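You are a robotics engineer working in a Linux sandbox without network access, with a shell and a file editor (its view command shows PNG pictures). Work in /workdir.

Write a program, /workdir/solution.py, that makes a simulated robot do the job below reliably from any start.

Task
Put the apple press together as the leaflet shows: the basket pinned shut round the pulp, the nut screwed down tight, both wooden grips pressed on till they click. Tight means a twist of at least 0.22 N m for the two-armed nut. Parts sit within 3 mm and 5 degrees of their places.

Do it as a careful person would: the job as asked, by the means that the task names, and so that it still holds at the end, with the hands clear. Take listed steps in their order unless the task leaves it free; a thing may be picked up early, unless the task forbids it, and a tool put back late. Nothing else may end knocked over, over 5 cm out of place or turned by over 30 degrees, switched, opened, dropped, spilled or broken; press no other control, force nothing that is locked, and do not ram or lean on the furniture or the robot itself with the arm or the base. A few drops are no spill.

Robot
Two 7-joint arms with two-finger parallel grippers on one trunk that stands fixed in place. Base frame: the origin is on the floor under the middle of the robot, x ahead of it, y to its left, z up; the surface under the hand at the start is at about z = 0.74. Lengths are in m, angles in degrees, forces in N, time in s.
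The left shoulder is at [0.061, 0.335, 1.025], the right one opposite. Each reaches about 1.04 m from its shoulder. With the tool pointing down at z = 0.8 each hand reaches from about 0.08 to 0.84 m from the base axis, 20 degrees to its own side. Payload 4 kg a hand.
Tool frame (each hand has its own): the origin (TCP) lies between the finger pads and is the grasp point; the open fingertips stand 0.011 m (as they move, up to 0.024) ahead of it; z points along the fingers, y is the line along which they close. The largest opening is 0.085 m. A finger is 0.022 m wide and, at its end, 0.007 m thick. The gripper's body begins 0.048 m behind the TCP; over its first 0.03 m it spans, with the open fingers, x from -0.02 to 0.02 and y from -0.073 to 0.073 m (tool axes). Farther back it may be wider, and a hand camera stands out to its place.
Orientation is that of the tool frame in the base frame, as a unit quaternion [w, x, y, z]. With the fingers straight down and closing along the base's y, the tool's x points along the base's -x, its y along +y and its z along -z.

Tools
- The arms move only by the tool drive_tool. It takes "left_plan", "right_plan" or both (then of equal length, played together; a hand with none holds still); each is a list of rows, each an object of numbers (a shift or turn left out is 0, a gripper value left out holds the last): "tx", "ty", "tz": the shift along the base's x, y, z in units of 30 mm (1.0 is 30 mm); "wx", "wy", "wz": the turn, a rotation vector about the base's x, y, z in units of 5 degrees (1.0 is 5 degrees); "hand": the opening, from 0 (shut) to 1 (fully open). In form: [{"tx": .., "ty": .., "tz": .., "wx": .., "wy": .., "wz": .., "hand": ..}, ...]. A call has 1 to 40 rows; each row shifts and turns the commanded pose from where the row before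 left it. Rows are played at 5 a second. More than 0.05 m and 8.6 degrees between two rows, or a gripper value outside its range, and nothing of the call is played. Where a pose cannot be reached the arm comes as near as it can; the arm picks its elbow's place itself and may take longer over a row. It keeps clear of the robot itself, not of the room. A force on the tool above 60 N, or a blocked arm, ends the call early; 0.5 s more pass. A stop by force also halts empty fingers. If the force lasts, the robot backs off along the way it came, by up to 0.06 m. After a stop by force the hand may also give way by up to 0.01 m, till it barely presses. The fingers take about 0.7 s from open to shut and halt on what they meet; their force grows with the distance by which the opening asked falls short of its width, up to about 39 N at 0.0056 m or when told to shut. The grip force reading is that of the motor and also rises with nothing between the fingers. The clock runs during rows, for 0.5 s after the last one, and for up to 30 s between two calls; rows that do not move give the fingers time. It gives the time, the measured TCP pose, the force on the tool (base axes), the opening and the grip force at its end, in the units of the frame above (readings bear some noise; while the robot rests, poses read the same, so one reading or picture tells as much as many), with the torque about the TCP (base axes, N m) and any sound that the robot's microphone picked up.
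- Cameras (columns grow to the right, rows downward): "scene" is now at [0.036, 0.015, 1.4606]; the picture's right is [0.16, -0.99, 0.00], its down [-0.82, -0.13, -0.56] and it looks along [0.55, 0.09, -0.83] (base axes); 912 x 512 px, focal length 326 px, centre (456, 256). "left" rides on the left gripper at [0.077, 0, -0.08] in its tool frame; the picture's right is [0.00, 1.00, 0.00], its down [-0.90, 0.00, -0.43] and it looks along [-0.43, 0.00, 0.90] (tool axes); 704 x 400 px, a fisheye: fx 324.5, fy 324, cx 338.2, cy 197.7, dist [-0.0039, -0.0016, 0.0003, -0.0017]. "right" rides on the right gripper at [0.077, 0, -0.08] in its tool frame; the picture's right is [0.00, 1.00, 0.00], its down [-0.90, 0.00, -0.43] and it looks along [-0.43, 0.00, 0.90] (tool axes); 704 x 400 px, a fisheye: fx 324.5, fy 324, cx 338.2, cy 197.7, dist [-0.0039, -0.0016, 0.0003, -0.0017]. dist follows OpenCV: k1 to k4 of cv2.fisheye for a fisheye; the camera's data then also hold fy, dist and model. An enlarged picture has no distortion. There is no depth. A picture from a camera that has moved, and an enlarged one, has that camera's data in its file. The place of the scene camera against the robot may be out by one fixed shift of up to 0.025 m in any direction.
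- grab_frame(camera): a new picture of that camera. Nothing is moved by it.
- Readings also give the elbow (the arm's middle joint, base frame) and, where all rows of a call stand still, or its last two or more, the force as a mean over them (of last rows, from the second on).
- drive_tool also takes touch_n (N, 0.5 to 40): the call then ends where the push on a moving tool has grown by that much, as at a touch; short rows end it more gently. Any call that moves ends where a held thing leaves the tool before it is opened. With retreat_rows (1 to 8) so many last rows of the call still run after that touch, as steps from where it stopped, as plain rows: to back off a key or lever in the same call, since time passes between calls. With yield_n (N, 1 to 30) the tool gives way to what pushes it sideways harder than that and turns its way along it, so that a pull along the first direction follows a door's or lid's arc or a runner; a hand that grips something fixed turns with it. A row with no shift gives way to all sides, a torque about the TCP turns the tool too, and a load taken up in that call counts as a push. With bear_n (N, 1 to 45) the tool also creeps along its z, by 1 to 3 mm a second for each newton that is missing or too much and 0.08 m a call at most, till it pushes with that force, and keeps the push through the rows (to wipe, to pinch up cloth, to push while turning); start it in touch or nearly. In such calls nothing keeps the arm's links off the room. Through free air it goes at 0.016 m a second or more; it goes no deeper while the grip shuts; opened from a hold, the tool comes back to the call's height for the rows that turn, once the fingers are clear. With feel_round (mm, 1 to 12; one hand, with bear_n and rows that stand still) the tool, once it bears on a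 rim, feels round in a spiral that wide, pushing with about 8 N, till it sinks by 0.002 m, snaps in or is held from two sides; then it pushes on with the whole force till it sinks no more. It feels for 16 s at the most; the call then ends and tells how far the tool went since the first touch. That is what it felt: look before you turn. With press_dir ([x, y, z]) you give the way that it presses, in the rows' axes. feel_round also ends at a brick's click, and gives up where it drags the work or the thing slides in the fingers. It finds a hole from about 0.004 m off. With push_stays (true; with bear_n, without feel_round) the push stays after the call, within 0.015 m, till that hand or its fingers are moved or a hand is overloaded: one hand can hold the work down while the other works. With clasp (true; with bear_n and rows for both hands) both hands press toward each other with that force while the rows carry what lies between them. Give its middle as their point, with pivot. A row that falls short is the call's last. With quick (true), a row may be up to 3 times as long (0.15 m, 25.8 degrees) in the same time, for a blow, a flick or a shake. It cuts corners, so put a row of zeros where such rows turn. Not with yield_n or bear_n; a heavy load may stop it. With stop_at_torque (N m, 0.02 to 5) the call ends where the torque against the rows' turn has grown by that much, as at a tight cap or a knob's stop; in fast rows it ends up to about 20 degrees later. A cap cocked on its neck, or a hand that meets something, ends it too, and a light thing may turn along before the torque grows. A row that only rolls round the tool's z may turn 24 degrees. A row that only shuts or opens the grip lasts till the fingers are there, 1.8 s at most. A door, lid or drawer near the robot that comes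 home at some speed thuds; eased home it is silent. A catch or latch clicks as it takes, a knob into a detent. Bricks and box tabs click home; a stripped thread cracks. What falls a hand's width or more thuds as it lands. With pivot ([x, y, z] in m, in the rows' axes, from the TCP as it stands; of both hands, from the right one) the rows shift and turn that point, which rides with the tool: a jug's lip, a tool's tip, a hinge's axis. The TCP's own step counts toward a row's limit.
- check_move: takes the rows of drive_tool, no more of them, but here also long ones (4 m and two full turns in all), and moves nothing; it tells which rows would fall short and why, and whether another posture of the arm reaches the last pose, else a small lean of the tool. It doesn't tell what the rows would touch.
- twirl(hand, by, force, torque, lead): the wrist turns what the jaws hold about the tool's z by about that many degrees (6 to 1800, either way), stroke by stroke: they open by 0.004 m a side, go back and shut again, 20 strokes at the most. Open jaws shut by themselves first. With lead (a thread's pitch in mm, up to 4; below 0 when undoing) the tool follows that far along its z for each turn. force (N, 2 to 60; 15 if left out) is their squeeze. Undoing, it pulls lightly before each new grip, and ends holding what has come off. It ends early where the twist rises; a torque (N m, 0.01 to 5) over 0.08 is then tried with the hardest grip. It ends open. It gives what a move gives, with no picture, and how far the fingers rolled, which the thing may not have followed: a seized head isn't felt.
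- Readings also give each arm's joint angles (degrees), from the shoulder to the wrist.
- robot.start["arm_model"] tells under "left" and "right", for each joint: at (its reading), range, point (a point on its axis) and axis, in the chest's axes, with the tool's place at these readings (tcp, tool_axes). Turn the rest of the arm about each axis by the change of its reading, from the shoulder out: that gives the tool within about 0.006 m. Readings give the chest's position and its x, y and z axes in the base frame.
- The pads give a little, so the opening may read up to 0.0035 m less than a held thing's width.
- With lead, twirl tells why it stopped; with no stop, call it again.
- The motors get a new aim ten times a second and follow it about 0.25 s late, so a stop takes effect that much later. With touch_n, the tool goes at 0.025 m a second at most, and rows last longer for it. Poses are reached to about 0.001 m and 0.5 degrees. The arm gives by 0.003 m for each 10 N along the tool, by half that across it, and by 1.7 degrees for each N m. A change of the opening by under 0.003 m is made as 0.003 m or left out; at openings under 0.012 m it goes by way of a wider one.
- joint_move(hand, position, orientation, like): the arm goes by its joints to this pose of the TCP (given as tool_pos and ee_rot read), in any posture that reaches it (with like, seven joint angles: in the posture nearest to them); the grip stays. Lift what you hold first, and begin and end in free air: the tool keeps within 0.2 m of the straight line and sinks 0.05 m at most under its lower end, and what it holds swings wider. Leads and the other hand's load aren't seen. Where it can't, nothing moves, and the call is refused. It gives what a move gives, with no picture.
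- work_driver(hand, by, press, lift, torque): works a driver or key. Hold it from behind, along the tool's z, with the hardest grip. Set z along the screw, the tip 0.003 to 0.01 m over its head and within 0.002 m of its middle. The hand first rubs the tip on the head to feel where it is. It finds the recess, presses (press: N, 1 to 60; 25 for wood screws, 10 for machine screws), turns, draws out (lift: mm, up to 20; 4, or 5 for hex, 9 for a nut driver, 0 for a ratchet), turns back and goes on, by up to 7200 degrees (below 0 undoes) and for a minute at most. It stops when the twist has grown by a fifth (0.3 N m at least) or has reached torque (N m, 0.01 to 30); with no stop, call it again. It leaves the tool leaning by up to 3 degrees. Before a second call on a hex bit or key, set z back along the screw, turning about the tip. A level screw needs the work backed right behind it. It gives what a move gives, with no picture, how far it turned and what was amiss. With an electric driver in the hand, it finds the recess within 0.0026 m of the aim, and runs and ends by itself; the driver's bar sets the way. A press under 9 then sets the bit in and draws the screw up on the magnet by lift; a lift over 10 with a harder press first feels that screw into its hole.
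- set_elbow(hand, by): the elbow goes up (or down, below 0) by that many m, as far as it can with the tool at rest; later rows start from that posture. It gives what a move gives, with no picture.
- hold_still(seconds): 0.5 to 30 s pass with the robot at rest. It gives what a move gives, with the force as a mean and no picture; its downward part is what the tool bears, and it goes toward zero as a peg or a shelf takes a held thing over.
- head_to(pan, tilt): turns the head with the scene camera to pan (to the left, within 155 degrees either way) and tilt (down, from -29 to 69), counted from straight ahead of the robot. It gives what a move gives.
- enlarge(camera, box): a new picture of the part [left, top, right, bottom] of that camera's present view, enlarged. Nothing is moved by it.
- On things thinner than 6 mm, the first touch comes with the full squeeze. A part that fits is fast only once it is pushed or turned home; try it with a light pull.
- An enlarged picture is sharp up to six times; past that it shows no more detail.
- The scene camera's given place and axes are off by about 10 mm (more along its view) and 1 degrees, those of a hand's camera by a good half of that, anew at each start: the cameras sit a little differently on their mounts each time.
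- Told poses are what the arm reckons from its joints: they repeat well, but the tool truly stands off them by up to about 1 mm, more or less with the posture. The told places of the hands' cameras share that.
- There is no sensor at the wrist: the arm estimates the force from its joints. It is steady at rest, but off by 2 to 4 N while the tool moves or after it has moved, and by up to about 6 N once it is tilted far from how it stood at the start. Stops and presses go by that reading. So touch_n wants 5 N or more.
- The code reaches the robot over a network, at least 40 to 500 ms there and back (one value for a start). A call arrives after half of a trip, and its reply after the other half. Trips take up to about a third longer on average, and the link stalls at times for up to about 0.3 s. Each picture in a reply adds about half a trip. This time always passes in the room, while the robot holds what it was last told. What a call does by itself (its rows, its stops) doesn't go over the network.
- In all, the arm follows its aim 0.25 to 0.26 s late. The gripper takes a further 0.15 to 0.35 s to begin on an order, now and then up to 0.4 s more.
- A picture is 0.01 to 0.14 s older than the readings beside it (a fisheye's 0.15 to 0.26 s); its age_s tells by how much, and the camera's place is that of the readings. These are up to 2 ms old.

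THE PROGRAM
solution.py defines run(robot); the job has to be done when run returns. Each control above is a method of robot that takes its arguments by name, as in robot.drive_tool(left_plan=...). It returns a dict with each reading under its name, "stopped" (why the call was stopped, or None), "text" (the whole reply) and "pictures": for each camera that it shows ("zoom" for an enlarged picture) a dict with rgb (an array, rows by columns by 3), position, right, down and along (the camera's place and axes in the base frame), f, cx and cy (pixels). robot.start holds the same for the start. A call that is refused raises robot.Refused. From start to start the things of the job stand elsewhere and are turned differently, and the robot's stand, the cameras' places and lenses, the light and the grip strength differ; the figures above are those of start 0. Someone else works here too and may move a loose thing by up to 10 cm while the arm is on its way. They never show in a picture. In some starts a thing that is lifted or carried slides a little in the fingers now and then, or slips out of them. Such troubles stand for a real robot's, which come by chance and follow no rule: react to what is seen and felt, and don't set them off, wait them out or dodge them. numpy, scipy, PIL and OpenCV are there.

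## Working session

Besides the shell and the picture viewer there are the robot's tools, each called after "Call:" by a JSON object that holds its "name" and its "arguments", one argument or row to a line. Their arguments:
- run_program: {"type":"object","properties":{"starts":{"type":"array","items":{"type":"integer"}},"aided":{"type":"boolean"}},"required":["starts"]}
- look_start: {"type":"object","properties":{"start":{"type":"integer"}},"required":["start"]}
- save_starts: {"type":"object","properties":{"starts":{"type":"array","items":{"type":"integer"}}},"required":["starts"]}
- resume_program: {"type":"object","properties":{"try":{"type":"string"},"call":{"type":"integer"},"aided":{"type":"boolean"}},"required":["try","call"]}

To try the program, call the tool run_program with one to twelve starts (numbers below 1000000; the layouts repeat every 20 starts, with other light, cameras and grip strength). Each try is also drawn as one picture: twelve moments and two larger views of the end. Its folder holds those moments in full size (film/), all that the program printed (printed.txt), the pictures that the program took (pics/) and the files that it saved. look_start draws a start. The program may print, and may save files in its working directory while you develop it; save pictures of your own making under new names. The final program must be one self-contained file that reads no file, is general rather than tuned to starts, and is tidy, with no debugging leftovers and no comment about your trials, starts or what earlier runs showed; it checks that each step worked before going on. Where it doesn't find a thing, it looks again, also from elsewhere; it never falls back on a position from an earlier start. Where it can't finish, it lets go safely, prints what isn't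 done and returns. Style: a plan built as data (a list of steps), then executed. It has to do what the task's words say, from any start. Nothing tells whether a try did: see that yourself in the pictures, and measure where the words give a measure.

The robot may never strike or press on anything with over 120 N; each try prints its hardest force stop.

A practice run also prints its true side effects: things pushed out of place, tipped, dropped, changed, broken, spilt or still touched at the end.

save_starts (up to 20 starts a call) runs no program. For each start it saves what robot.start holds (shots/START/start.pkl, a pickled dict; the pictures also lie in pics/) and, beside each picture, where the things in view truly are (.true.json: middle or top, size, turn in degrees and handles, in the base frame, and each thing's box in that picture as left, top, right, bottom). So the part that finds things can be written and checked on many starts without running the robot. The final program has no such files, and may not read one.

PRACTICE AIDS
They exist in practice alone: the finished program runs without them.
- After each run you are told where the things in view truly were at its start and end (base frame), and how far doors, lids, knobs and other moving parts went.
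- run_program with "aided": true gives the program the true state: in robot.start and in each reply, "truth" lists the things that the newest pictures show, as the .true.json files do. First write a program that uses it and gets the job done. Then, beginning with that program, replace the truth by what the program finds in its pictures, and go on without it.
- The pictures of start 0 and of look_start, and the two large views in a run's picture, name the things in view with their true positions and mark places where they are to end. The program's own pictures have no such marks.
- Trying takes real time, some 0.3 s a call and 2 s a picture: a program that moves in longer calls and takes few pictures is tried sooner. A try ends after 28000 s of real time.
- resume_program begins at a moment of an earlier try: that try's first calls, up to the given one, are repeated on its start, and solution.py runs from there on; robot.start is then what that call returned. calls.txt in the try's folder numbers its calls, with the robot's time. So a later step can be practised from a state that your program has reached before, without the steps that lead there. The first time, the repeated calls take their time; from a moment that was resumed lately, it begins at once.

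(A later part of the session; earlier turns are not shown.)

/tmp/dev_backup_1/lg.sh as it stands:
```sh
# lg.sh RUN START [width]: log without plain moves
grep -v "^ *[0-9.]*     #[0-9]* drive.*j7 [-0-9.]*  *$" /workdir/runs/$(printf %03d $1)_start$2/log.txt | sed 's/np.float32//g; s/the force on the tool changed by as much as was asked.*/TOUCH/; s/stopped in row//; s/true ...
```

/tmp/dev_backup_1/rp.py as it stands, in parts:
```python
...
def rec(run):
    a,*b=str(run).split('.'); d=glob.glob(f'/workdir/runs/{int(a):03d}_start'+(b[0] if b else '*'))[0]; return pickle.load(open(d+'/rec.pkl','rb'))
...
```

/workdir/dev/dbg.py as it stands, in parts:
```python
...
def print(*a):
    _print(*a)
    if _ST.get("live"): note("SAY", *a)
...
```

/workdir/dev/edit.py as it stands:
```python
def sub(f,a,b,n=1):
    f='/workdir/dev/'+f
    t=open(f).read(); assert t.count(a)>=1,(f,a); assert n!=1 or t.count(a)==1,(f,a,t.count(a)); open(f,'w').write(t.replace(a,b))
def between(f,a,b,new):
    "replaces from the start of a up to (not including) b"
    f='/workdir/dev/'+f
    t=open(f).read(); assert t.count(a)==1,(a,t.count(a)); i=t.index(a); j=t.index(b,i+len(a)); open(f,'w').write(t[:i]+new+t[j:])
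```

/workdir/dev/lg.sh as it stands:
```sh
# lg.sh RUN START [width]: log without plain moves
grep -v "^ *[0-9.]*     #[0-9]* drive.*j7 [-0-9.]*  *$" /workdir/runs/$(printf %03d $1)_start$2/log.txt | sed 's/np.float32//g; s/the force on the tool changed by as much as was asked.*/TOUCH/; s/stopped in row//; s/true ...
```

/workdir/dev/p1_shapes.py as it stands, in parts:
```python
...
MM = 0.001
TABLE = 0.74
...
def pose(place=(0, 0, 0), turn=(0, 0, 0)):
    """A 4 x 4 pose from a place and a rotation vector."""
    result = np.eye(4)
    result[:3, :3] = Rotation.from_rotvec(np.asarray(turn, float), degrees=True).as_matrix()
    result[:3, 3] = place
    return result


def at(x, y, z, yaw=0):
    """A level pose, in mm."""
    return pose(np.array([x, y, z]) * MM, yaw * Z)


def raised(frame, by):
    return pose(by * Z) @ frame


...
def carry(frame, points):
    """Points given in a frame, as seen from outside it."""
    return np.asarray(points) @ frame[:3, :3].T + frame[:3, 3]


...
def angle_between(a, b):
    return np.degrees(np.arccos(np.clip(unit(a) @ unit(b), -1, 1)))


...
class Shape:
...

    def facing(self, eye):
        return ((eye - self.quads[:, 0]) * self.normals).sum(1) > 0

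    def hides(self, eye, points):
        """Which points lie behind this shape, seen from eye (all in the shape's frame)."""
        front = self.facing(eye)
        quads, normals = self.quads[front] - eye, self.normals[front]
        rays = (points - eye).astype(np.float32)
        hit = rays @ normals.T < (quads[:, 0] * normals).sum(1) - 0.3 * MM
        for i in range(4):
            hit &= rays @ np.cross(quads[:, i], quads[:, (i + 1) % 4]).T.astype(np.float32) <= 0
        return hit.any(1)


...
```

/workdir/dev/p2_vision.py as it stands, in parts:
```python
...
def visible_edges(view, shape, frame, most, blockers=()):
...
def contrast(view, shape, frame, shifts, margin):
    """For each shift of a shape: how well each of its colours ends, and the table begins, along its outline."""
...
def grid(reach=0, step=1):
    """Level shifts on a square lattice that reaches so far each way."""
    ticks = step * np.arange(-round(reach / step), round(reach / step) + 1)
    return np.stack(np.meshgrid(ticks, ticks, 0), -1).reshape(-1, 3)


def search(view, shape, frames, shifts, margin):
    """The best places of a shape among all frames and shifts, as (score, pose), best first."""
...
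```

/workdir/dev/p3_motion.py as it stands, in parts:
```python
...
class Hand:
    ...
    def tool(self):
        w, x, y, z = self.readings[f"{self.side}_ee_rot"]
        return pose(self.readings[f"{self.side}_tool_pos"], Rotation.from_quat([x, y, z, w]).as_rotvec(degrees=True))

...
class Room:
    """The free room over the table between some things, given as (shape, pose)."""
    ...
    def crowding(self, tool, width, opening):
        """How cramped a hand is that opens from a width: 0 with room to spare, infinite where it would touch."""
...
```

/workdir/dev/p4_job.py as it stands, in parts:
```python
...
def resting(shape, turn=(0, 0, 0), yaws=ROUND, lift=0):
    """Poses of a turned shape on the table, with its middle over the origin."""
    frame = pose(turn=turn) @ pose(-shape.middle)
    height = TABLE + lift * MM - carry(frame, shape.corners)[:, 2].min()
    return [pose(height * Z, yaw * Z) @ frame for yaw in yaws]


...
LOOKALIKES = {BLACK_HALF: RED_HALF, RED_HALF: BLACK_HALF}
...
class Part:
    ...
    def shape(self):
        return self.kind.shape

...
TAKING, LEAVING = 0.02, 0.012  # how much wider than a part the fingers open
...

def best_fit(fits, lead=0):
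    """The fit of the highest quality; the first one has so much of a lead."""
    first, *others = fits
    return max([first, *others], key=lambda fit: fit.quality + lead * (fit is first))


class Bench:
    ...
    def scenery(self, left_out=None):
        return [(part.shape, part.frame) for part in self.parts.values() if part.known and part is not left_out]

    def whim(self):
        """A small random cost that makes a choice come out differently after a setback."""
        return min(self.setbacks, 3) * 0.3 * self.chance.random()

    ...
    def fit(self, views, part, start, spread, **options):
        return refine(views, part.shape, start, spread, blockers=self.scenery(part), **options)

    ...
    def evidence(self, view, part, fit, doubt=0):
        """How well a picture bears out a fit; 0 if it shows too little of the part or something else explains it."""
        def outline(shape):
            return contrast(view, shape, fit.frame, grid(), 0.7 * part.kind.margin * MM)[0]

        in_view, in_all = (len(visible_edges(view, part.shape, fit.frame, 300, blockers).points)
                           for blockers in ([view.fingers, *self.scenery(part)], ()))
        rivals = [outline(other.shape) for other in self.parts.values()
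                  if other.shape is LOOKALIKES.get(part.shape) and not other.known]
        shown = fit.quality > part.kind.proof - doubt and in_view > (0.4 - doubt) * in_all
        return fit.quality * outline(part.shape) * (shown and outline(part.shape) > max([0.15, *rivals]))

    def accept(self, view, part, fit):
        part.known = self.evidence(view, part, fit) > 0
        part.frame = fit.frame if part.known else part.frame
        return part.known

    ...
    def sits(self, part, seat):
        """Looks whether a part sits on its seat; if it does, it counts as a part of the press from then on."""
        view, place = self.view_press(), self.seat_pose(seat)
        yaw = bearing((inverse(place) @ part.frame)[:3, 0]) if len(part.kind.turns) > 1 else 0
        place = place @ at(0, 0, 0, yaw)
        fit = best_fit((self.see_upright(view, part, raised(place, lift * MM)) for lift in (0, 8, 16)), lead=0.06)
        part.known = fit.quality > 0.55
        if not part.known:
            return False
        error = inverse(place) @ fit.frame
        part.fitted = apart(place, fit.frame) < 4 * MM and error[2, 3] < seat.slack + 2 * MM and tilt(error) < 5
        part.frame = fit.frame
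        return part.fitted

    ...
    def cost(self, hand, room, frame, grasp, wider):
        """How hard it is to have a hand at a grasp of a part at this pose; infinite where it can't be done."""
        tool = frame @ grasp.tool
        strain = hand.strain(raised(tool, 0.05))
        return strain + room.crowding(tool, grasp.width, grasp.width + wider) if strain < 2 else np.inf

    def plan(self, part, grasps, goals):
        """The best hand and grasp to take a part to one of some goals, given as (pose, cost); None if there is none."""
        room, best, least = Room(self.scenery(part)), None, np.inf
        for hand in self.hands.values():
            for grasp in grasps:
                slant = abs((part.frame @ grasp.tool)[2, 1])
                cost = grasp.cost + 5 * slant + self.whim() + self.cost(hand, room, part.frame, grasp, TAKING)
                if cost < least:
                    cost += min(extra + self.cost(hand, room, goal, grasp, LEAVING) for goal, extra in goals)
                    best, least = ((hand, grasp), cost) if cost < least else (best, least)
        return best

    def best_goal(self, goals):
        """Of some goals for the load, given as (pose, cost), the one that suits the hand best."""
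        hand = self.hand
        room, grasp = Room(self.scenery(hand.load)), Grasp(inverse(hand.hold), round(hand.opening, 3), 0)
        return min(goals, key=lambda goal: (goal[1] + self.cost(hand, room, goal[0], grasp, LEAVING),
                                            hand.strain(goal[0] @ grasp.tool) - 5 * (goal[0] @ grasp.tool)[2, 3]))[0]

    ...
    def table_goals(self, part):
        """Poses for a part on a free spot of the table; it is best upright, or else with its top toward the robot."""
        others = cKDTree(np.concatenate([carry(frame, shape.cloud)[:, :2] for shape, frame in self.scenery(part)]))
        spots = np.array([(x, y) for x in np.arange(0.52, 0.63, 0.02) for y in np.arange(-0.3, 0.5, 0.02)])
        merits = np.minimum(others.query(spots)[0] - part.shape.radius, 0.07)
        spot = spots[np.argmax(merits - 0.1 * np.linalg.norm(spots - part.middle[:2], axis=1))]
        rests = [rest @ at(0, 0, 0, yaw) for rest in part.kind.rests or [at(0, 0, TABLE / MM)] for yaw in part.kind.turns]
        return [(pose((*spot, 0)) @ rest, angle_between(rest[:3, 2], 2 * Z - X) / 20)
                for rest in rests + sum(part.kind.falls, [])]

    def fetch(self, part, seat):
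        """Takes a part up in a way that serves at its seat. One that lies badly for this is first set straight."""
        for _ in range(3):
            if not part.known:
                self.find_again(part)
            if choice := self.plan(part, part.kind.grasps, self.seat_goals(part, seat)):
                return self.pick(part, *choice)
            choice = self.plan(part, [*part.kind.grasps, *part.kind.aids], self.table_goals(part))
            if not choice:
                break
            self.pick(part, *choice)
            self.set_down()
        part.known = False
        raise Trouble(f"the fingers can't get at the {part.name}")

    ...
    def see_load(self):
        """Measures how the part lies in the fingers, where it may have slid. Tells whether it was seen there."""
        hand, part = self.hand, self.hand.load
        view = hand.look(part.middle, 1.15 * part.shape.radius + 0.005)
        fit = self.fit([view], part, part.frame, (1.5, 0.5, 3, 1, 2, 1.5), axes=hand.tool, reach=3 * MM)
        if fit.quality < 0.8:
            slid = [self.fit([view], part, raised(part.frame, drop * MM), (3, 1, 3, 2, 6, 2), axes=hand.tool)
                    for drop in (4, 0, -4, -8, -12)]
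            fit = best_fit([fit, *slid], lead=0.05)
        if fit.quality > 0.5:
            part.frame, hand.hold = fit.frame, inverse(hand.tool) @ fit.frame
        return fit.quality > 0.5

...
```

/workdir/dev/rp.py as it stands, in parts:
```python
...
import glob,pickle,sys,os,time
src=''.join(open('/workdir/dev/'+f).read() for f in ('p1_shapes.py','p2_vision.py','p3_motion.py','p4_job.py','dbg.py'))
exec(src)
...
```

```bash
cd /workdir; for s in 25 34; do echo == $s; sh dev/lg.sh 24 $s 330 | grep -v "  fit #" | grep -B7 "stopped on its way" ; done; echo; echo == 36; sh dev/lg.sh 24 36 170 | grep -v "  fit #" | grep -v "evidence" | grep -E "STEP|CHAOS|SAY|plan|TRUTH|heard|left the" | head -90
```

```text
== 25
1312.2       TRUTH wooden grip [550.  42. 943.] tilt 0 yaw -87.0 foot 0.922
1319.8   > sits first grip True [ 0.77  0.82 -1.45] tilt 0.2 cpu 0.7
1319.8 STEP press_home ('first grip',) 0 call 609
1338.1     #613 drive l [550.3  41.9 985.9] yaw 152.2 lean 0.3 F [-0.9, 1.0, 16.2] w 0.0 j7 -24.5 {'touch_n': 18} ['heard: snap']
1339.3 STEP set_on ('second grip',) 0 call 614
1339.3   > plan second grip ('right', 'pitch 25', 'wrist 64', 'strain 0.12') cpu 0.2
1349.9     #617 drive r [ 466.6 -290.3  900.1] yaw -111.6 lean 23.0 F [-1.0, 1.3, -0.7] w 0.0444 j7 175.2  ['right hand out of reach, approached as far as the arm can: row 17 (row 17: joint 6, 7 at its end (1 is at the shoulder); short by 0.01 m and 6.0 degre']
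1349.9 SAY Setback: the right arm was stopped on its way.
== 34
 178.2 CHAOS red-eyed half row 5 [393. 281. 864.] r 126
 181.3       TRUTH basket half with red eyes [387. 280. 783.] tilt 0 yaw 68.0 foot 0.74
 181.3 SAY Setback: the red-eyed half slipped out of the fingers.
 181.3 STEP set_on ('red-eyed half',) 1 call 93
 187.1   > evidence red-eyed half 0.70 q 0.92 score 0.76 share 1.00 tilt 0 [388. 281. 782.] {'doubt': 0.15} cpu 0.0
 187.1   > evidence red-eyed half 0.00 q 0.19 score 0.13 share 0.94 tilt 0 [464. 418. 783.] {'doubt': 0.15} cpu 0.0
 204.1     #101 drive l [353.2 392.4 951.1] yaw 138.9 lean 38.0 F [-0.4, -0.9, -2.8] w 0.0853 j7 146.1  ['left hand out of reach, approached as far as the arm can: row 11 (row 11: joint 1 at its end (1 is at the shoulder); short by 0.005 m and 1.0 degrees)']
 204.1 SAY Setback: the left arm was stopped on its way.

== 36
   0.0 STEP find_pan () 0 call 0
  13.2 STEP calibrate ('right',) 0 call 4
  33.6 STEP calibrate ('left',) 0 call 13
  58.2 STEP find_parts () 0 call 22
  94.2 STEP set_on ('black-eyed half',) 0 call 55
  94.2   > plan black-eyed half ('left', 'pitch 25', 'wrist -96', 'strain 0.19') cpu 0.1
 118.6 CHAOS black-eyed half row 0 [542. 309. 820.] r 151
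 120.8       TRUTH basket half with black eyes [542. 330. 783.] tilt 0 yaw -96.0 foot 0.74
 120.8 SAY Setback: the black-eyed half slipped out of the fingers.
 120.8 STEP set_on ('black-eyed half',) 1 call 65
 150.7   > plan black-eyed half ('left', 'pitch 25', 'wrist -96', 'strain 0.19') cpu 0.0
 173.2       TRUTH basket half with black eyes [637. 313. 780.] tilt 84 yaw -73.0 foot 0.723
 173.2     #88 drive l [578.1 296.5 897.8] yaw 84.4 lean 24.4 F [-0.2, 0.5, -1.9] w 0.0 j7 110.6  [' 6 (left hand): the held thing left the tool; the commanded pose is no
 173.2 SAY Setback: the black-eyed half slipped out of the fingers.
 173.2 STEP set_on ('black-eyed half',) 2 call 88
 177.7       TRUTH basket half with black eyes [631. 311. 775.] tilt 90 yaw -75.0 foot 0.723
 203.9   > plan black-eyed half None cpu 0.0
 203.9   > plan black-eyed half ('left', 'pitch 90', 'wrist 22', 'strain 0.01') cpu 0.1
 224.3       TRUTH basket half with black eyes [623. 352. 775.] tilt 90 yaw 171.0 foot 0.723
 224.3     #110 drive l [564.6 371.4 834.5] yaw 72.7 lean 11.5 F [0.3, -0.5, -0.8] w 0.0 j7 77.4  [' 21 (left hand): the held thing left the tool; the commanded pose is n
 224.3 SAY Setback: the black-eyed half slipped out of the fingers.
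 224.3 STEP set_on ('black-eyed half',) 3 call 110
 291.5   > plan black-eyed half None cpu 0.0
 291.5   > plan black-eyed half ('left', 'pitch 45', 'wrist -96', 'strain 0.21') cpu 0.9
 317.8       TRUTH basket half with black eyes [626. 352. 787.] tilt 90 yaw 171.0 foot 0.73
 323.7       TRUTH basket half with black eyes [619. 340. 803.] tilt 1 yaw -112.0 foot 0.759
 326.6       TRUTH basket half with black eyes [620. 339. 783.] tilt 0 yaw -113.0 foot 0.74
 367.7   > plan black-eyed half ('left', 'pitch 25', 'wrist 68', 'strain 0.06') cpu 0.0
 406.0       TRUTH basket half with black eyes [549. 118. 813.] tilt 0 yaw -92.0 foot 0.77
 414.1 STEP set_on ('red-eyed half',) 0 call 180
 414.1   > plan red-eyed half ('right', 'pitch 25', 'wrist 10', 'strain 0.44') cpu 0.0
 454.0       TRUTH basket half with red eyes [492. 121. 813.] tilt 0 yaw 88.0 foot 0.77
 459.6 STEP set_on ('first pin',) 0 call 200
 459.6   > plan first pin ('left', 'pitch 0', 'wrist 7', 'strain 0.01') cpu 0.3
 479.5 CHAOS first pin row 6 [473. 392. 827.] r 277
 483.0       TRUTH brass-headed pin [467. 401. 747.] tilt 90 yaw -174.0 foot 0.738
 483.0 SAY Setback: the first pin slipped out of the fingers.
 483.0 STEP set_on ('first pin',) 1 call 210
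 501.0   > plan first pin ('right', 'pitch 45', 'wrist 36', 'strain 0.28') cpu 0.2
 542.6       TRUTH brass-headed pin [516.  39. 838.] tilt 0 yaw 98.0 foot 0.811
 550.7 STEP set_on ('second pin',) 0 call 243
 550.7   > plan second pin ('left', 'pitch 0', 'wrist 5', 'strain 0.00') cpu 0.3
 571.1 CHAOS second pin row 10 [555. 343. 828.] r 226
 575.4       TRUTH brass-headed pin [554. 345. 747.] tilt 90 yaw 164.0 foot 0.74
 575.4 SAY Setback: the second pin slipped out of the fingers.
 575.4 STEP set_on ('second pin',) 1 call 253
 595.3   > plan second pin ('left', 'pitch 60', 'wrist 75', 'strain 0.08') cpu 0.1
 627.7       TRUTH brass-headed pin [524. 202. 838.] tilt 0 yaw 156.0 foot 0.811
 635.9 STEP set_on ('disc',) 0 call 286
 635.9   > plan disc ('right', 'pitch 25', 'wrist -56', 'strain 0.06') cpu 0.2
 652.5       TRUTH cassia jar [ 883. -435.  795.] tilt 0 yaw -102.0 foot 0.74
 656.9 CHAOS disc row 9 [556. -68. 939.] r 191
 661.4       TRUTH pressing disc [556. -69. 756.] tilt 0 yaw -74.0 foot 0.74
 661.4     #296 drive r [542.  -18.7 980.8] yaw 173.5 lean 21.5 F [1.6, 0.7, 0.4] w 0.0 j7 -67.7  ['heard: thud']
 661.4 SAY Setback: the disc slipped out of the fingers.
 661.4 STEP set_on ('disc',) 1 call 296
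 673.2   > plan disc ('left', 'pitch 25', 'wrist -35', 'strain 0.12') cpu 0.1
 717.2       TRUTH pressing disc [521. 120. 846.] tilt 0 yaw -62.0 foot 0.83
 722.6 STEP set_on ('first spacer',) 0 call 324
 722.6   > plan first spacer ('right', 'pitch 0', 'wrist -5', 'strain 0.12') cpu 0.1
 759.6       TRUTH dark spacer block [520. 119. 870.] tilt 0 yaw -75.0 foot 0.862
 764.9 STEP set_on ('second spacer',) 0 call 344
 764.9   > plan second spacer ('left', 'pitch 0', 'wrist -7', 'strain 0.23') cpu 0.1
 786.8 CHAOS second spacer row 11 [449.  20. 947.] r 122
 791.8       TRUTH dark spacer block [440.  15. 747.] tilt 0 yaw -98.0 foot 0.74
 791.8     #354 drive l [481.   63.  962.9] yaw 140.2 lean 0.2 F [0.2, -0.1, -0.6] w 0.0 j7 -3.7  ['heard: thud']
 791.8 SAY Setback: the second spacer slipped out of the fingers.
 791.8 STEP set_on ('second spacer',) 1 call 354
 812.6   > plan second spacer ('left', 'pitch 0', 'wrist -64', 'strain 0.15') cpu 0.1
 849.6       TRUTH dark spacer block [520. 119. 885.] tilt 0 yaw -25.0 foot 0.877
 854.5 STEP set_on ('washer',) 0 call 387
 854.5   > plan washer ('right', 'pitch 0', 'wrist 6', 'strain 0.80') cpu 0.1
 889.8       TRUTH thick steel washer [520. 120. 896.] tilt 0 yaw -85.0 foot 0.892
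 895.1 STEP set_on ('nut',) 0 call 407
 895.1   > plan nut ('left', 'pitch 0', 'wrist -39', 'strain 0.31') cpu 0.1
 930.4       TRUTH two-armed nut [520. 119. 932.] tilt 0 yaw -32.0 foot 0.912
 936.1 STEP screw_down (160,) 0 call 427
1015.6       TRUTH two-armed nut [520. 119. 928.] tilt 0 yaw 89.0 foot 0.908
1124.5       TRUTH two-armed nut [520. 119. 924.] tilt 0 yaw -87.0 foot 0.904
1211.0       TRUTH two-armed nut [520. 119. 920.] tilt 0 yaw -63.0 foot 0.9
1224.7       TRUTH basket half with red eyes [493. 125. 813.] tilt 0 yaw 85.0 foot 0.77
1224.7       TRUTH brass-headed pin [513.  42. 838.] tilt 0 yaw 95.0 foot 0.811
1224.7       TRUTH brass-headed pin [529. 202. 838.] tilt 0 yaw 153.0 foot 0.811
1225.6     #526 drive l [520.5 118.3 927.3] yaw 72.9 lean 0.3 F [-0.1, 0.0, 0.2] w 0.0424 j7 50.0  [' 2 (left hand): the held thing left the tool; the commanded pose is n
1238.3       TRUTH brass-headed pin [508.  44. 838.] tilt 0 yaw 92.0 foot 0.811
1238.3       TRUTH brass-headed pin [534. 201. 838.] tilt 0 yaw 149.0 foot 0.811
1238.3     #533 drive l [521.2 119.3 928. ] yaw 70.4 lean 0.2 F [-0.2, 0.6, -0.6] w 0.0424 j7 52.9  [' 3 (left hand): the held thing left the tool; the commanded pose is 
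1243.3 STEP set_on ('first grip',) 0 call 537
1243.3   > plan first grip ('right', 'pitch 25', 'wrist 54', 'strain 0.07') cpu 0.3
1280.7       TRUTH wooden grip [505. 171. 943.] tilt 0 yaw -130.0 foot 0.922
```

```bash
cd /workdir/dev; cat t14.py; cat > t24.py <<'EOF'
from rp import *
import re
for a in sys.argv[1:]:
    st,R=rec(a); out=[]
    idx=[i for i,(n,k,r) in enumerate(R) if 'stop_at_torque' in k]
    print('==',a)
    def tr(i):
        for n,k,r in R[i:]:
            T={t['name']:t for t in r.get('truth') or []}
            nut=[t for nme,t in T.items() if 'nut' in nme]; pan=[t for nme,t in T.items() if 'pan' in nme]; half=[t for nme,t in T.items() if 'red eyes' in nme]
            if nut and pan and half and n=='enlarge': return nut[0]['yaw'],pan[0]['yaw'],half[0]['yaw'],nut[0]['foot_top_z'][0]
    for i in idx[-5:]:
        n,k,r=R[i]; h='left' if 'left_plan' in k else 'right'
        s=(r['stopped'] or '')[:60]; m=re.search(r'row (\d+)',r['text'])
        print(i+1,h[0],'rows',len(k[h+'_plan']),'stop row',m and m[1],'M',r[h+'_moment'],'F',r[h+'_ft_force'],'| nut,pan,half',tr(i+2),s)
EOF
python t24.py 24.36 24.23 24.35 24.21 24.24 24.25 24.26 24.28 24.29 24.31 24.34
```

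```text
from rp import *
for run in sys.argv[1:]:
    st,R=rec(run); print(run); tot=0; last=None; out=[]
    for i,(name,k,r) in enumerate(R):
        if 'stop_at_torque' in k:
            s='left' if 'left_plan' in k else 'right'
            def ang(j):
                for n,kk,rr in R[j::-1]:
                    T={t['name']:t for t in rr.get('truth') or []}
                    if 'two-armed nut' in T and 'iron press pan' in T: return T['two-armed nut']['yaw'],T['iron press pan']['yaw']
            a,b=ang(i-1),ang(i+3)
            d=-wrap((b[0]-b[1])-(a[0]-a[1])+90)+90; tot+=d
            if r['stopped']: out.append('%s:%.0f(+%.0f) pan%+.0f M%.2f w%.1f'%(s[0],tot,d,b[1]-a[1],r[s+'_moment'][2]-R[i-1][2][s+'_moment'][2],r[s+'_grip_width']*1000))
    print('   ',' | '.join(out))
== 24.36
504 l rows 39 stop row None M [0.07, 0.03, 0.07] F [-2.2, -0.9, 0.3] | nut,pan,half (-90.0, -92.0, 88.0, 0.902) 
511 l rows 39 stop row None M [-0.05, 0.03, 0.06] F [-0.2, 0.4, -0.6] | nut,pan,half (90.0, -92.0, 88.0, 0.901) 
518 l rows 39 stop row 36 M [-0.05, 0.06, 0.35] F [0.3, -0.1, -1.2] | nut,pan,half (-63.0, -93.0, 88.0, 0.9) stopped in row 36 (left hand): the torque grew by the amount
525 l rows 28 stop row 19 M [-0.01, -0.19, 0.75] F [-1.6, 0.2, 0.1] | nut,pan,half (-68.0, -96.0, 85.0, 0.9) stopped in row 19 (left hand): the torque grew by the amount
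532 l rows 28 stop row 19 M [0.18, 0.39, 0.79] F [0.5, -1.0, 0.2] | nut,pan,half (-72.0, -99.0, 81.0, 0.9) stopped in row 19 (left hand): the torque grew by the amount
== 24.23
485 l rows 39 stop row None M [-0.02, -0.06, 0.19] F [-1.2, 0.5, 1.7] | nut,pan,half (-90.0, -106.0, 74.0, 0.902) 
492 l rows 39 stop row None M [0.0, -0.07, 0.13] F [-2.4, 0.7, 0.8] | nut,pan,half (89.0, -106.0, 74.0, 0.901) 
499 l rows 39 stop row 35 M [-0.13, -0.04, 0.7] F [-2.8, 1.1, 2.0] | nut,pan,half (-63.0, -107.0, 73.0, 0.9) stopped in row 35 (left hand): the torque grew by the amount
506 l rows 28 stop row 19 M [0.02, -0.06, 0.8] F [-2.3, 0.4, 0.0] | nut,pan,half (-68.0, -110.0, 70.0, 0.9) stopped in row 19 (left hand): the torque grew by the amount
513 l rows 28 stop row 19 M [0.06, -0.04, 0.07] F [-0.1, 0.4, 1.0] | nut,pan,half (-69.0, -112.0, 69.0, 0.9) stopped in row 19 (left hand): the torque grew by the amount
== 24.35
369 r rows 40 stop row None M [-0.11, -0.01, 0.05] F [-0.7, 0.7, -0.7] | nut,pan,half (164.0, -117.0, 63.0, 0.901) 
376 r rows 40 stop row None M [-0.38, -0.13, -0.05] F [-0.8, 1.7, -0.1] | nut,pan,half (-16.0, -117.0, 63.0, 0.901) 
383 r rows 40 stop row 32 M [-0.23, -0.2, 0.14] F [-1.2, 2.2, 0.8] | nut,pan,half (-152.0, -120.0, 61.0, 0.9) stopped in row 32 (right hand): the torque grew by the amoun
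390 r rows 28 stop row 19 M [-0.22, 0.06, 0.51] F [-0.8, -0.7, 0.5] | nut,pan,half (-154.0, -121.0, 59.0, 0.9) stopped in row 19 (right hand): the torque grew by the amoun
397 r rows 28 stop row 20 M [-0.12, -0.36, 0.09] F [-3.5, -0.5, 0.1] | nut,pan,half (-156.0, -123.0, 57.0, 0.9) stopped in row 20 (right hand): the torque grew by the amoun
== 24.21
524 r rows 40 stop row None M [0.26, 0.0, -0.07] F [0.0, -1.7, 0.0] | nut,pan,half (163.0, -92.0, 88.0, 0.902) 
531 r rows 39 stop row None M [-0.08, 0.01, -0.06] F [0.3, -0.9, -2.1] | nut,pan,half (-15.0, -92.0, 88.0, 0.901) 
538 r rows 39 stop row 33 M [-0.05, -0.11, 0.05] F [-1.2, -0.1, 0.2] | nut,pan,half (-159.0, -92.0, 88.0, 0.9) stopped in row 33 (right hand): the torque grew by the amoun
545 r rows 28 stop row 20 M [-0.22, 0.34, 0.36] F [1.8, -0.2, -0.2] | nut,pan,half (-165.0, -92.0, 88.0, 0.9) stopped in row 20 (right hand): the torque grew by the amoun
552 r rows 28 stop row 19 M [0.02, -0.08, -0.06] F [-0.4, 0.3, 0.5] | nut,pan,half (-167.0, -92.0, 88.0, 0.9) stopped in row 19 (right hand): the torque grew by the amoun
== 24.24
399 l rows 39 stop row None M [0.09, 0.19, -0.08] F [1.2, -0.8, 0.6] | nut,pan,half (91.0, -109.0, 71.0, 0.901) 
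406 l rows 40 stop row None M [0.18, -0.04, -0.03] F [0.1, -1.1, 0.7] | nut,pan,half (-89.0, -109.0, 71.0, 0.9) 
413 l rows 40 stop row 29 M [-0.01, 0.31, -0.04] F [1.3, -0.4, -0.9] | nut,pan,half (155.0, -109.0, 71.0, 0.9) stopped in row 29 (left hand): the torque grew by the amount
420 l rows 28 stop row 19 M [0.01, 0.15, 0.11] F [1.0, -0.2, 1.7] | nut,pan,half (152.0, -109.0, 71.0, 0.9) stopped in row 19 (left hand): the torque grew by the amount
427 l rows 28 stop row 20 M [-0.17, 0.09, 0.38] F [-0.4, 0.7, 0.1] | nut,pan,half (148.0, -109.0, 71.0, 0.9) stopped in row 20 (left hand): the torque grew by the amount
== 24.25
501 l rows 39 stop row None M [-0.44, 0.17, -0.03] F [0.9, 1.6, -0.2] | nut,pan,half (-94.0, -86.0, 95.0, 0.902) 
508 l rows 39 stop row None M [-0.03, 0.04, 0.04] F [-0.7, -1.5, -2.2] | nut,pan,half (87.0, -86.0, 95.0, 0.901) 
515 l rows 39 stop row 32 M [-0.15, 0.22, 0.0] F [0.5, 0.4, -1.0] | nut,pan,half (-49.0, -86.0, 95.0, 0.9) stopped in row 32 (left hand): the torque grew by the amount
522 l rows 28 stop row 19 M [-0.18, 0.25, 0.05] F [1.5, 0.1, 0.7] | nut,pan,half (-52.0, -86.0, 95.0, 0.9) stopped in row 19 (left hand): the torque grew by the amount
529 l rows 28 stop row 19 M [0.06, -0.01, 0.65] F [-1.5, -1.0, -0.2] | nut,pan,half (-58.0, -87.0, 93.0, 0.9) stopped in row 19 (left hand): the torque grew by the amount
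== 24.26
456 r rows 39 stop row None M [-0.4, -0.41, 0.33] F [-3.1, 1.1, 0.5] | nut,pan,half (161.0, -88.0, 91.0, 0.902) 
463 r rows 39 stop row None M [-0.31, -0.01, 0.03] F [0.5, -0.5, 0.9] | nut,pan,half (-19.0, -88.0, 91.0, 0.901) 
470 r rows 39 stop row 33 M [-0.29, 0.03, 0.11] F [-0.1, 1.5, 3.4] | nut,pan,half (-158.0, -88.0, 91.0, 0.9) stopped in row 33 (right hand): the torque grew by the amoun
477 r rows 28 stop row 18 M [-0.17, 0.1, 0.25] F [0.1, 0.5, 3.0] | nut,pan,half (-158.0, -88.0, 91.0, 0.9) stopped in row 18 (right hand): the torque grew by the amoun
484 r rows 28 stop row 19 M [-0.07, 0.03, 0.52] F [-0.1, -1.2, 2.3] | nut,pan,half (-160.0, -88.0, 91.0, 0.9) stopped in row 19 (right hand): the torque grew by the amoun
== 24.28
392 l rows 39 stop row None M [-0.36, 0.04, -0.13] F [1.1, 1.4, -1.2] | nut,pan,half (87.0, -91.0, 89.0, 0.901) 
399 l rows 39 stop row None M [-0.43, 0.05, -0.15] F [0.4, 1.5, 0.2] | nut,pan,half (-92.0, -91.0, 89.0, 0.9) 
406 l rows 39 stop row 27 M [-0.01, 0.16, -0.32] F [1.3, -0.2, -2.1] | nut,pan,half (165.0, -91.0, 89.0, 0.9) stopped in row 27 (left hand): the torque grew by the amount
413 l rows 28 stop row 19 M [-0.58, 0.37, 0.78] F [0.1, -0.4, -0.6] | nut,pan,half (161.0, -93.0, 87.0, 0.9) stopped in row 19 (left hand): the torque grew by the amount
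420 l rows 28 stop row 18 M [-0.23, -0.06, 0.36] F [0.3, 0.0, -1.1] | nut,pan,half (157.0, -95.0, 85.0, 0.9) stopped in row 18 (left hand): the torque grew by the amount
== 24.29
511 l rows 39 stop row None M [0.22, -0.29, 0.11] F [-0.5, -0.8, 0.7] | nut,pan,half (88.0, -83.0, 98.0, 0.902) 
518 l rows 39 stop row None M [0.19, -0.2, 0.12] F [0.0, -0.8, 1.1] | nut,pan,half (-93.0, -83.0, 98.0, 0.901) 
525 l rows 39 stop row 32 M [0.12, -0.2, 0.44] F [-0.3, -0.6, 0.4] | nut,pan,half (129.0, -83.0, 98.0, 0.9) stopped in row 32 (left hand): the torque grew by the amount
532 l rows 28 stop row 19 M [0.45, -0.08, 0.02] F [-0.4, -2.3, 0.7] | nut,pan,half (128.0, -83.0, 97.0, 0.9) stopped in row 19 (left hand): the torque grew by the amount
539 l rows 28 stop row 20 M [0.16, -0.18, 0.39] F [-0.1, 0.0, 0.3] | nut,pan,half (124.0, -85.0, 95.0, 0.9) stopped in row 20 (left hand): the torque grew by the amount
== 24.31
465 l rows 39 stop row None M [0.03, 0.06, -0.02] F [1.8, -0.3, -0.4] | nut,pan,half (87.0, -79.0, 101.0, 0.901) 
472 l rows 39 stop row None M [0.05, -0.31, -0.04] F [0.1, -0.6, 1.1] | nut,pan,half (-92.0, -79.0, 101.0, 0.9) 
479 l rows 39 stop row 22 M [-0.14, 0.39, 0.36] F [3.1, 0.6, -0.8] | nut,pan,half (-167.0, -79.0, 101.0, 0.9) stopped in row 22 (left hand): the torque grew by the amount
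486 l rows 28 stop row 19 M [0.12, -0.14, 0.13] F [-0.6, -0.4, -2.3] | nut,pan,half (-168.0, -79.0, 101.0, 0.9) stopped in row 19 (left hand): the torque grew by the amount
493 l rows 28 stop row 19 M [-0.22, -0.06, -0.01] F [-0.8, 2.2, -0.4] | nut,pan,half (-170.0, -80.0, 100.0, 0.9) stopped in row 19 (left hand): the torque grew by the amount
== 24.34
470 l rows 39 stop row None M [0.18, 0.0, 0.06] F [-1.4, -0.3, -1.9] | nut,pan,half (-92.0, -94.0, 86.0, 0.902) 
477 l rows 39 stop row None M [0.02, 0.17, -0.07] F [-0.3, -0.1, -0.5] | nut,pan,half (89.0, -94.0, 86.0, 0.901) 
484 l rows 39 stop row 33 M [0.4, 0.01, 0.31] F [-1.4, -1.3, -0.5] | nut,pan,half (-49.0, -95.0, 85.0, 0.9) stopped in row 33 (left hand): the torque grew by the amount
491 l rows 28 stop row 19 M [0.26, 0.05, -0.08] F [0.4, -0.9, -0.4] | nut,pan,half (-51.0, -97.0, 83.0, 0.9) stopped in row 19 (left hand): the torque grew by the amount
498 l rows 28 stop row 19 M [-0.04, -0.21, -0.13] F [-2.2, 0.9, -0.2] | nut,pan,half (-54.0, -99.0, 81.0, 0.9) stopped in row 19 (left hand): the torque grew by the amount
```

```bash
cd /workdir/dev; python t14.py 24.36 24.23 24.35 24.21 24.24 24.25 24.26 24.28 24.29 24.31 24.34 17.1 17.2 17.3 17.5 17.7 17.14 17.15 17.16 17.17 17.19; ls ../runs/024_start36 ../runs/024_start36/film
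```

```text
24.36
    l:2190(+152) pan-1 M0.17 w38.8 | l:2192(+2) pan-3 M0.52 w38.0 | l:2193(+1) pan-3 M0.62 w42.8
24.23
    l:2190(+151) pan-1 M0.56 w37.2 | l:2192(+2) pan-3 M0.73 w41.5 | l:2191(+-1) pan-2 M0.06 w41.5
24.35
    r:2193(+133) pan-3 M-0.13 w35.6 | r:2194(+1) pan-1 M0.44 w41.0 | r:2194(+0) pan-2 M-0.03 w42.8
24.21
    r:2182(+144) pan+0 M0.12 w42.5 | r:2188(+6) pan+0 M0.42 w41.3 | r:2190(+2) pan+0 M-0.08 w42.0
24.24
    l:2181(+116) pan+0 M0.09 w42.1 | l:2184(+3) pan+0 M0.14 w42.1 | l:2188(+4) pan+0 M0.24 w41.0
24.25
    l:2183(+136) pan+0 M-0.08 w42.4 | l:2186(+3) pan+0 M0.07 w42.4 | l:2191(+5) pan-1 M0.57 w36.8
24.26
    r:2185(+139) pan+0 M0.00 w42.3 | r:2185(+0) pan+0 M0.21 w42.3 | r:2187(+2) pan+0 M0.24 w40.4
24.28
    l:1571(+26) pan+0 M0.30 w42.0 | l:2189(+103) pan+0 M-0.13 w42.0 | l:2191(+2) pan-2 M0.88 w39.1 | l:2193(+2) pan-2 M0.55 w42.8
24.29
    l:2188(+138) pan+0 M0.33 w40.8 | l:2189(+1) pan+0 M-0.09 w41.6 | l:2191(+2) pan-2 M0.08 w40.8
24.31
    l:2188(+75) pan+0 M0.31 w40.2 | l:2189(+1) pan+0 M0.05 w41.7 | l:2190(+1) pan-1 M-0.12 w41.7
24.34
    l:2189(+137) pan-1 M0.19 w40.5 | l:2189(+0) pan-2 M-0.06 w40.8 | l:2190(+1) pan-2 M-0.22 w41.3
17.1
    r:255(+179) pan+0 M0.25 w42.0 | r:387(+101) pan+0 M0.25 w42.0 | r:717(+113) pan+0 M0.29 w42.0 | r:1881(+6) pan+0 M0.24 w42.0 | r:2181(+123) pan+0 M0.05 w42.0 | r:2188(+7) pan+0 M-0.25 w42.0
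17.2
    r:2188(+141) pan+0 M-0.01 w50.5 | r:2190(+2) pan+0 M0.38 w42.2
17.3
    l:2189(+150) pan-1 M0.49 w39.1 | l:2190(+1) pan-1 M0.36 w41.5
17.5
    l:1033(+66) pan+0 M0.20 w41.6 | l:2185(+139) pan+0 M0.13 w41.9 | l:2189(+4) pan-1 M-0.29 w41.9
17.7
    l:2184(+32) pan+0 M-0.20 w42.0 | l:2188(+4) pan+0 M-0.01 w42.0
17.14
    r:106(+30) pan+0 M0.25 w42.2 | r:2191(+139) pan-1 M0.62 w35.8 | r:2191(+0) pan+0 M0.35 w42.2
17.15
    l:1774(+27) pan+0 M0.17 w41.9 | l:2183(+76) pan+0 M0.03 w41.9 | l:2192(+9) pan+0 M0.59 w37.6
17.16
    l:2185(+153) pan+0 M0.56 w36.5 | l:2190(+5) pan-1 M0.60 w38.8
17.17
    l:2190(+139) pan-3 M0.08 w40.0 | l:2190(+0) pan-1 M0.57 w41.3
17.19
    r:2129(+79) pan+0 M0.23 w42.0 | r:2185(+26) pan+0 M-0.04 w42.0 | r:2187(+2) pan+0 M0.06 w42.0
../runs/024_start36:
calls.txt
film
film.png
log.txt
pics
printed.txt
rec.pkl
solution.py
states.pkl

../runs/024_start36/film:
00_0s.png
01_42s.png
02_97s.png
03_142s.png
04_210s.png
05_368s.png
06_515s.png
07_801s.png
08_942s.png
09_1104s.png
10_1367s.png
11_1525s.png
```

View /workdir/runs/024_start36/film.png

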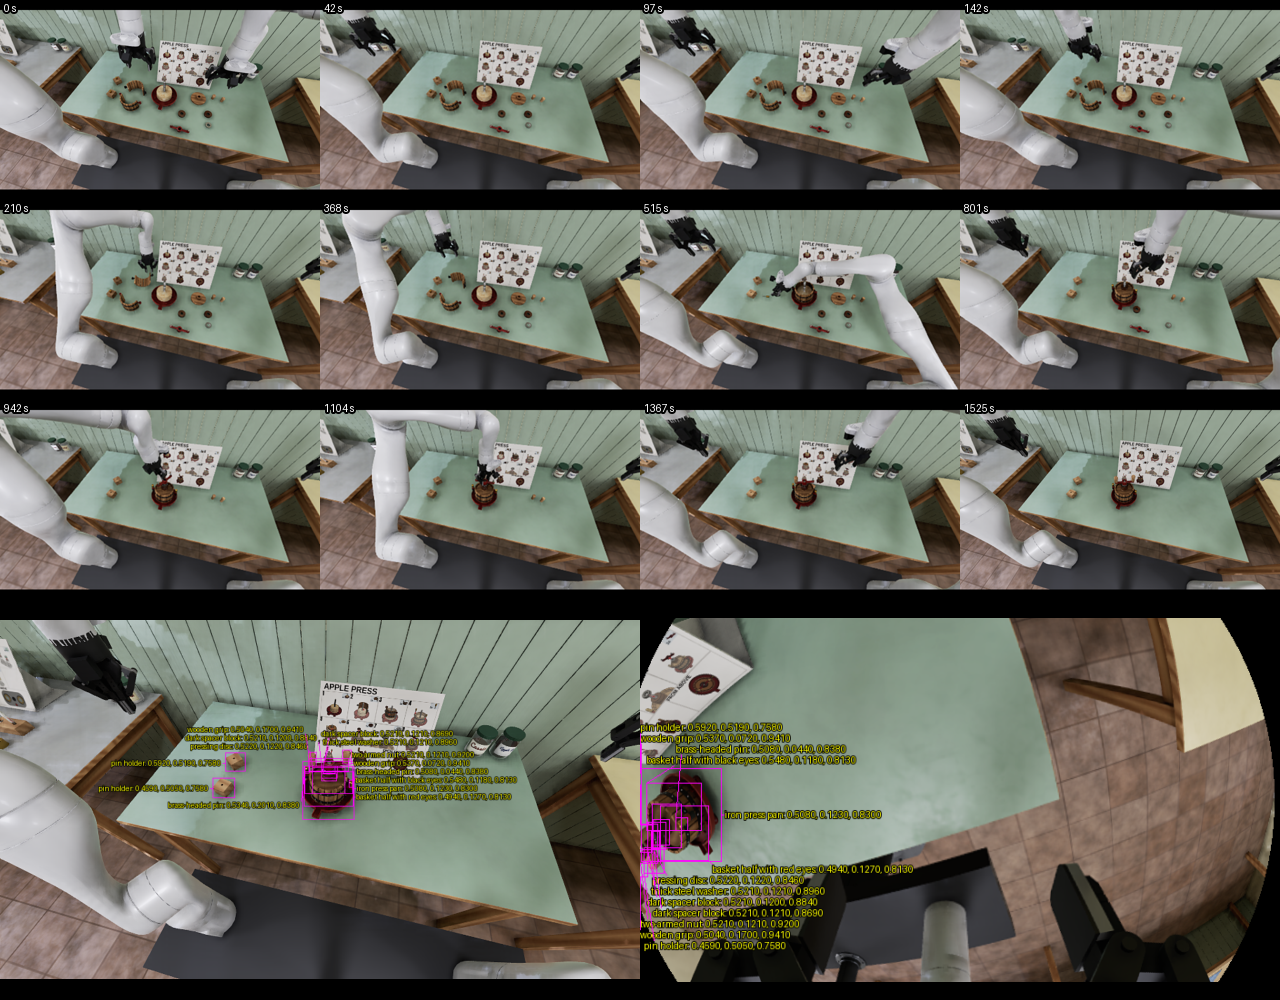

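```bash
cd /workdir/dev; cp -r /workdir/dev /tmp/dev_backup_2; cat t11.py; cat off.py; python - <<'EOF'
from edit import *
sub('p1_shapes.py','''    def facing(self, eye):
        return ((eye - self.quads[:, 0]) * self.normals).sum(1) > 0

''','''    def lowest(self, frame):
        return carry(frame, self.corners)[:, 2].min()

''')
sub('p1_shapes.py','''        front = self.facing(eye)
''','''        front = ((eye - self.quads[:, 0]) * self.normals).sum(1) > 0
''')
sub('p4_job.py','''    height = TABLE + lift * MM - carry(frame, shape.corners)[:, 2].min()
    return [pose(height * Z, yaw * Z) @ frame for yaw in yaws]''','''    return [pose((TABLE + lift * MM - shape.lowest(frame)) * Z, yaw * Z) @ frame for yaw in yaws]''')
sub('p4_job.py','''        part.known = fit.quality > 0.55
''','''        part.known = fit.quality > 0.6 and outline(view, part, fit.frame) > 0.1
''')
sub('p4_job.py','''def best_fit(fits, lead=0):''','''def outline(view, part, frame):
    """How well the colours in a picture agree with the outline of a part at this pose."""
    return contrast(view, part.shape, frame, grid(), 0.7 * part.kind.margin * MM)[0]


def best_fit(fits, lead=0):''')
between('p4_job.py','''        def outline(shape):''','''    def accept(''','''        in_view, in_all = (len(visible_edges(view, part.shape, fit.frame, 300, blockers).points)
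                           for blockers in ([view.fingers, *self.scenery(part)], ()))
        rivals = [other for other in self.parts.values() if other.shape is LOOKALIKES.get(part.shape) and not other.known]
        own, *others = (outline(view, candidate, fit.frame) for candidate in (part, *rivals))
        shown = fit.quality > part.kind.proof - doubt and in_view > (0.4 - doubt) * in_all
        return fit.quality * own * (shown and own > max([0.15, *others]))

''')
sub('p4_job.py','''            fit = best_fit([fit, *slid], lead=0.05)''','''            fit = best_fit([fit, *(other for other in slid if part.shape.lowest(other.frame) > TABLE - 2 * MM)], lead=0.05)''')
between('p4_job.py','''        rests = [rest @ at(0, 0, 0, yaw) for rest in part.kind.rests or''','''    def fetch(''','''        postures = sum(part.kind.falls, part.kind.rests or [pose(TABLE * Z)])
        rests = [rest @ at(0, 0, 0, yaw) for rest in postures for yaw in part.kind.turns]
        return [(pose((*spot, 0)) @ rest, angle_between(rest[:3, 2], 2 * Z - X) / 20)
                for rest in rests if abs(part.shape.lowest(rest) - TABLE) < MM]

''')
between('p4_job.py','''        tool = frame @ grasp.tool
        strain = hand.strain(raised(tool, 0.05))''','''    def best_goal(''','''        tool = frame @ grasp.tool
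        strain = hand.strain(raised(tool, 0.05)) if tool[2, 2] < 0.2 else np.inf
        if strain > 2:
            return np.inf
        return strain + 5 * abs(tool[2, 1]) + room.crowding(tool, grasp.width, grasp.width + wider)

    def plan(self, part, grasps, goals):
        """The best hand and grasp to take a part to one of some goals, given as (pose, cost); None if there is none."""
        room, best, least = Room(self.scenery(part)), None, np.inf
        for hand in self.hands.values():
            for grasp in grasps:
                taking = grasp.cost + self.whim() + self.cost(hand, room, part.frame, grasp, TAKING)
                for goal, extra in goals:
                    if taking + extra < least:
                        cost = taking + extra + self.cost(hand, room, goal, grasp, LEAVING)
                        best, least = ((hand, grasp), cost) if cost < least else (best, least)
        return best

''')
EOF
grep -n "facing" *.py | head; sed -n '/def evidence/,/def recognise/p;/def table_goals/,/def fetch/p' p4_job.py
```

```text
from off import *
import sys
rng=np.random.default_rng(0)
for target in sys.argv[1:]:
  for fi in range(len(KINDS[target].falls)):
    out=[]
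    for s in range(0,20,1):
        b=bench_at(s)
        for name,seat in SETS:
            if name==target: break
            seat_it(b,name,seat,s*37)
        p=b.parts[name]; room=Room(b.scenery(p))
        while True:
            k=rng.random(); xy=p.middle[:2]*k+b.pan.frame[:2,3]*(1-k)+rng.normal(0,.04,2)
            F=pose((*xy,0),rng.uniform(0,360)*Z)@p.kind.falls[fi][0]
            if room.gaps(carry(F,p.shape.cloud),.02).min()>.003 and apart(pose((*xy,0)),b.pan.frame)>.1: break
        p.frame=F; t0=time.time(); r=''
        for _ in range(3):
            c=b.plan(p,p.kind.grasps,b.seat_goals(p,seat))
            if c: r+='D%s%.0f'%(c[0].side[0],180-tilt(c[1].tool)); break
            G=b.table_goals(p); c=b.plan(p,[*p.kind.grasps,*p.kind.aids],G)
            if not c: r+='NONE'; break
            h,g=c; room=Room(b.scenery(p)); p.frame=min(G,key=lambda x:x[1]+b.cost(h,room,x[0],g,LEAVING))[0]; r+='a%.0f>%.0f,'%(180-tilt(g.tool),tilt(p.frame))
        out.append('%s(r%.0f %.0fs)'%(r,apart(pose((*xy,0)),b.pan.frame)*1000,time.time()-t0))
    print(target,fi,' '.join(out))
from rp import *
from rp import _truth_frame,_ST
import json,types
def bench_at(s):
    st=pickle.load(open(f'/workdir/shots/{s}/start.pkl','rb'))
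    b=Bench(types.SimpleNamespace(start=st))
    T={}
    for f in glob.glob(f'/workdir/shots/{s}/**/*.true.json',recursive=True):
        j=json.load(open(f)); j=j if isinstance(j,list) else j.get('things',j)
        for t in j: T[(t['name'],tuple(t['centre']))]=t
    for t in T.values():
        n,F=_truth_frame(t)
        if n:
            p=next((p for p in b.parts.values() if p.shape is globals()[n] and not p.known),None)
            if p: p.frame,p.known=F,True
    return b
SETS=[(a[0],a[1]) for t,f,a in PLAN if f is set_on]
def seat_it(b,name,seat,yaw=0):
    p=b.parts[name]; p.frame=b.seat_pose(seat); p.known=p.fitted=True
    if name=='nut': p.frame=b.pan.frame@at(0,0,160,yaw)
t1.py:9:        f=s.facing(carry(inverse(T),v.c)); q=carry(T,s.quads[f]); Q+=list(zip(-np.linalg.norm(q.mean(1)-v.c,axis=1),v.proj(q),s.colours[f]))
    def evidence(self, view, part, fit, doubt=0):
        """How well a picture bears out a fit; 0 if it shows too little of the part or something else explains it."""
        in_view, in_all = (len(visible_edges(view, part.shape, fit.frame, 300, blockers).points)
                           for blockers in ([view.fingers, *self.scenery(part)], ()))
        rivals = [other for other in self.parts.values() if other.shape is LOOKALIKES.get(part.shape) and not other.known]
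        own, *others = (outline(view, candidate, fit.frame) for candidate in (part, *rivals))
        shown = fit.quality > part.kind.proof - doubt and in_view > (0.4 - doubt) * in_all
        return fit.quality * own * (shown and own > max([0.15, *others]))

    def accept(self, view, part, fit):
        part.known = self.evidence(view, part, fit) > 0
        part.frame = fit.frame if part.known else part.frame
        return part.known

    def recognise(self, views, part, frame, postures):
    def table_goals(self, part):
        """Poses for a part on a free spot of the table; it is best upright, or else with its top toward the robot."""
        others = cKDTree(np.concatenate([carry(frame, shape.cloud)[:, :2] for shape, frame in self.scenery(part)]))
        spots = np.array([(x, y) for x in np.arange(0.52, 0.63, 0.02) for y in np.arange(-0.3, 0.5, 0.02)])
        merits = np.minimum(others.query(spots)[0] - part.shape.radius, 0.07)
        spot = spots[np.argmax(merits - 0.1 * np.linalg.norm(spots - part.middle[:2], axis=1))]
        postures = sum(part.kind.falls, part.kind.rests or [pose(TABLE * Z)])
        rests = [rest @ at(0, 0, 0, yaw) for rest in postures for yaw in part.kind.turns]
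        return [(pose((*spot, 0)) @ rest, angle_between(rest[:3, 2], 2 * Z - X) / 20)
                for rest in rests if abs(part.shape.lowest(rest) - TABLE) < MM]

    def fetch(self, part, seat):
```

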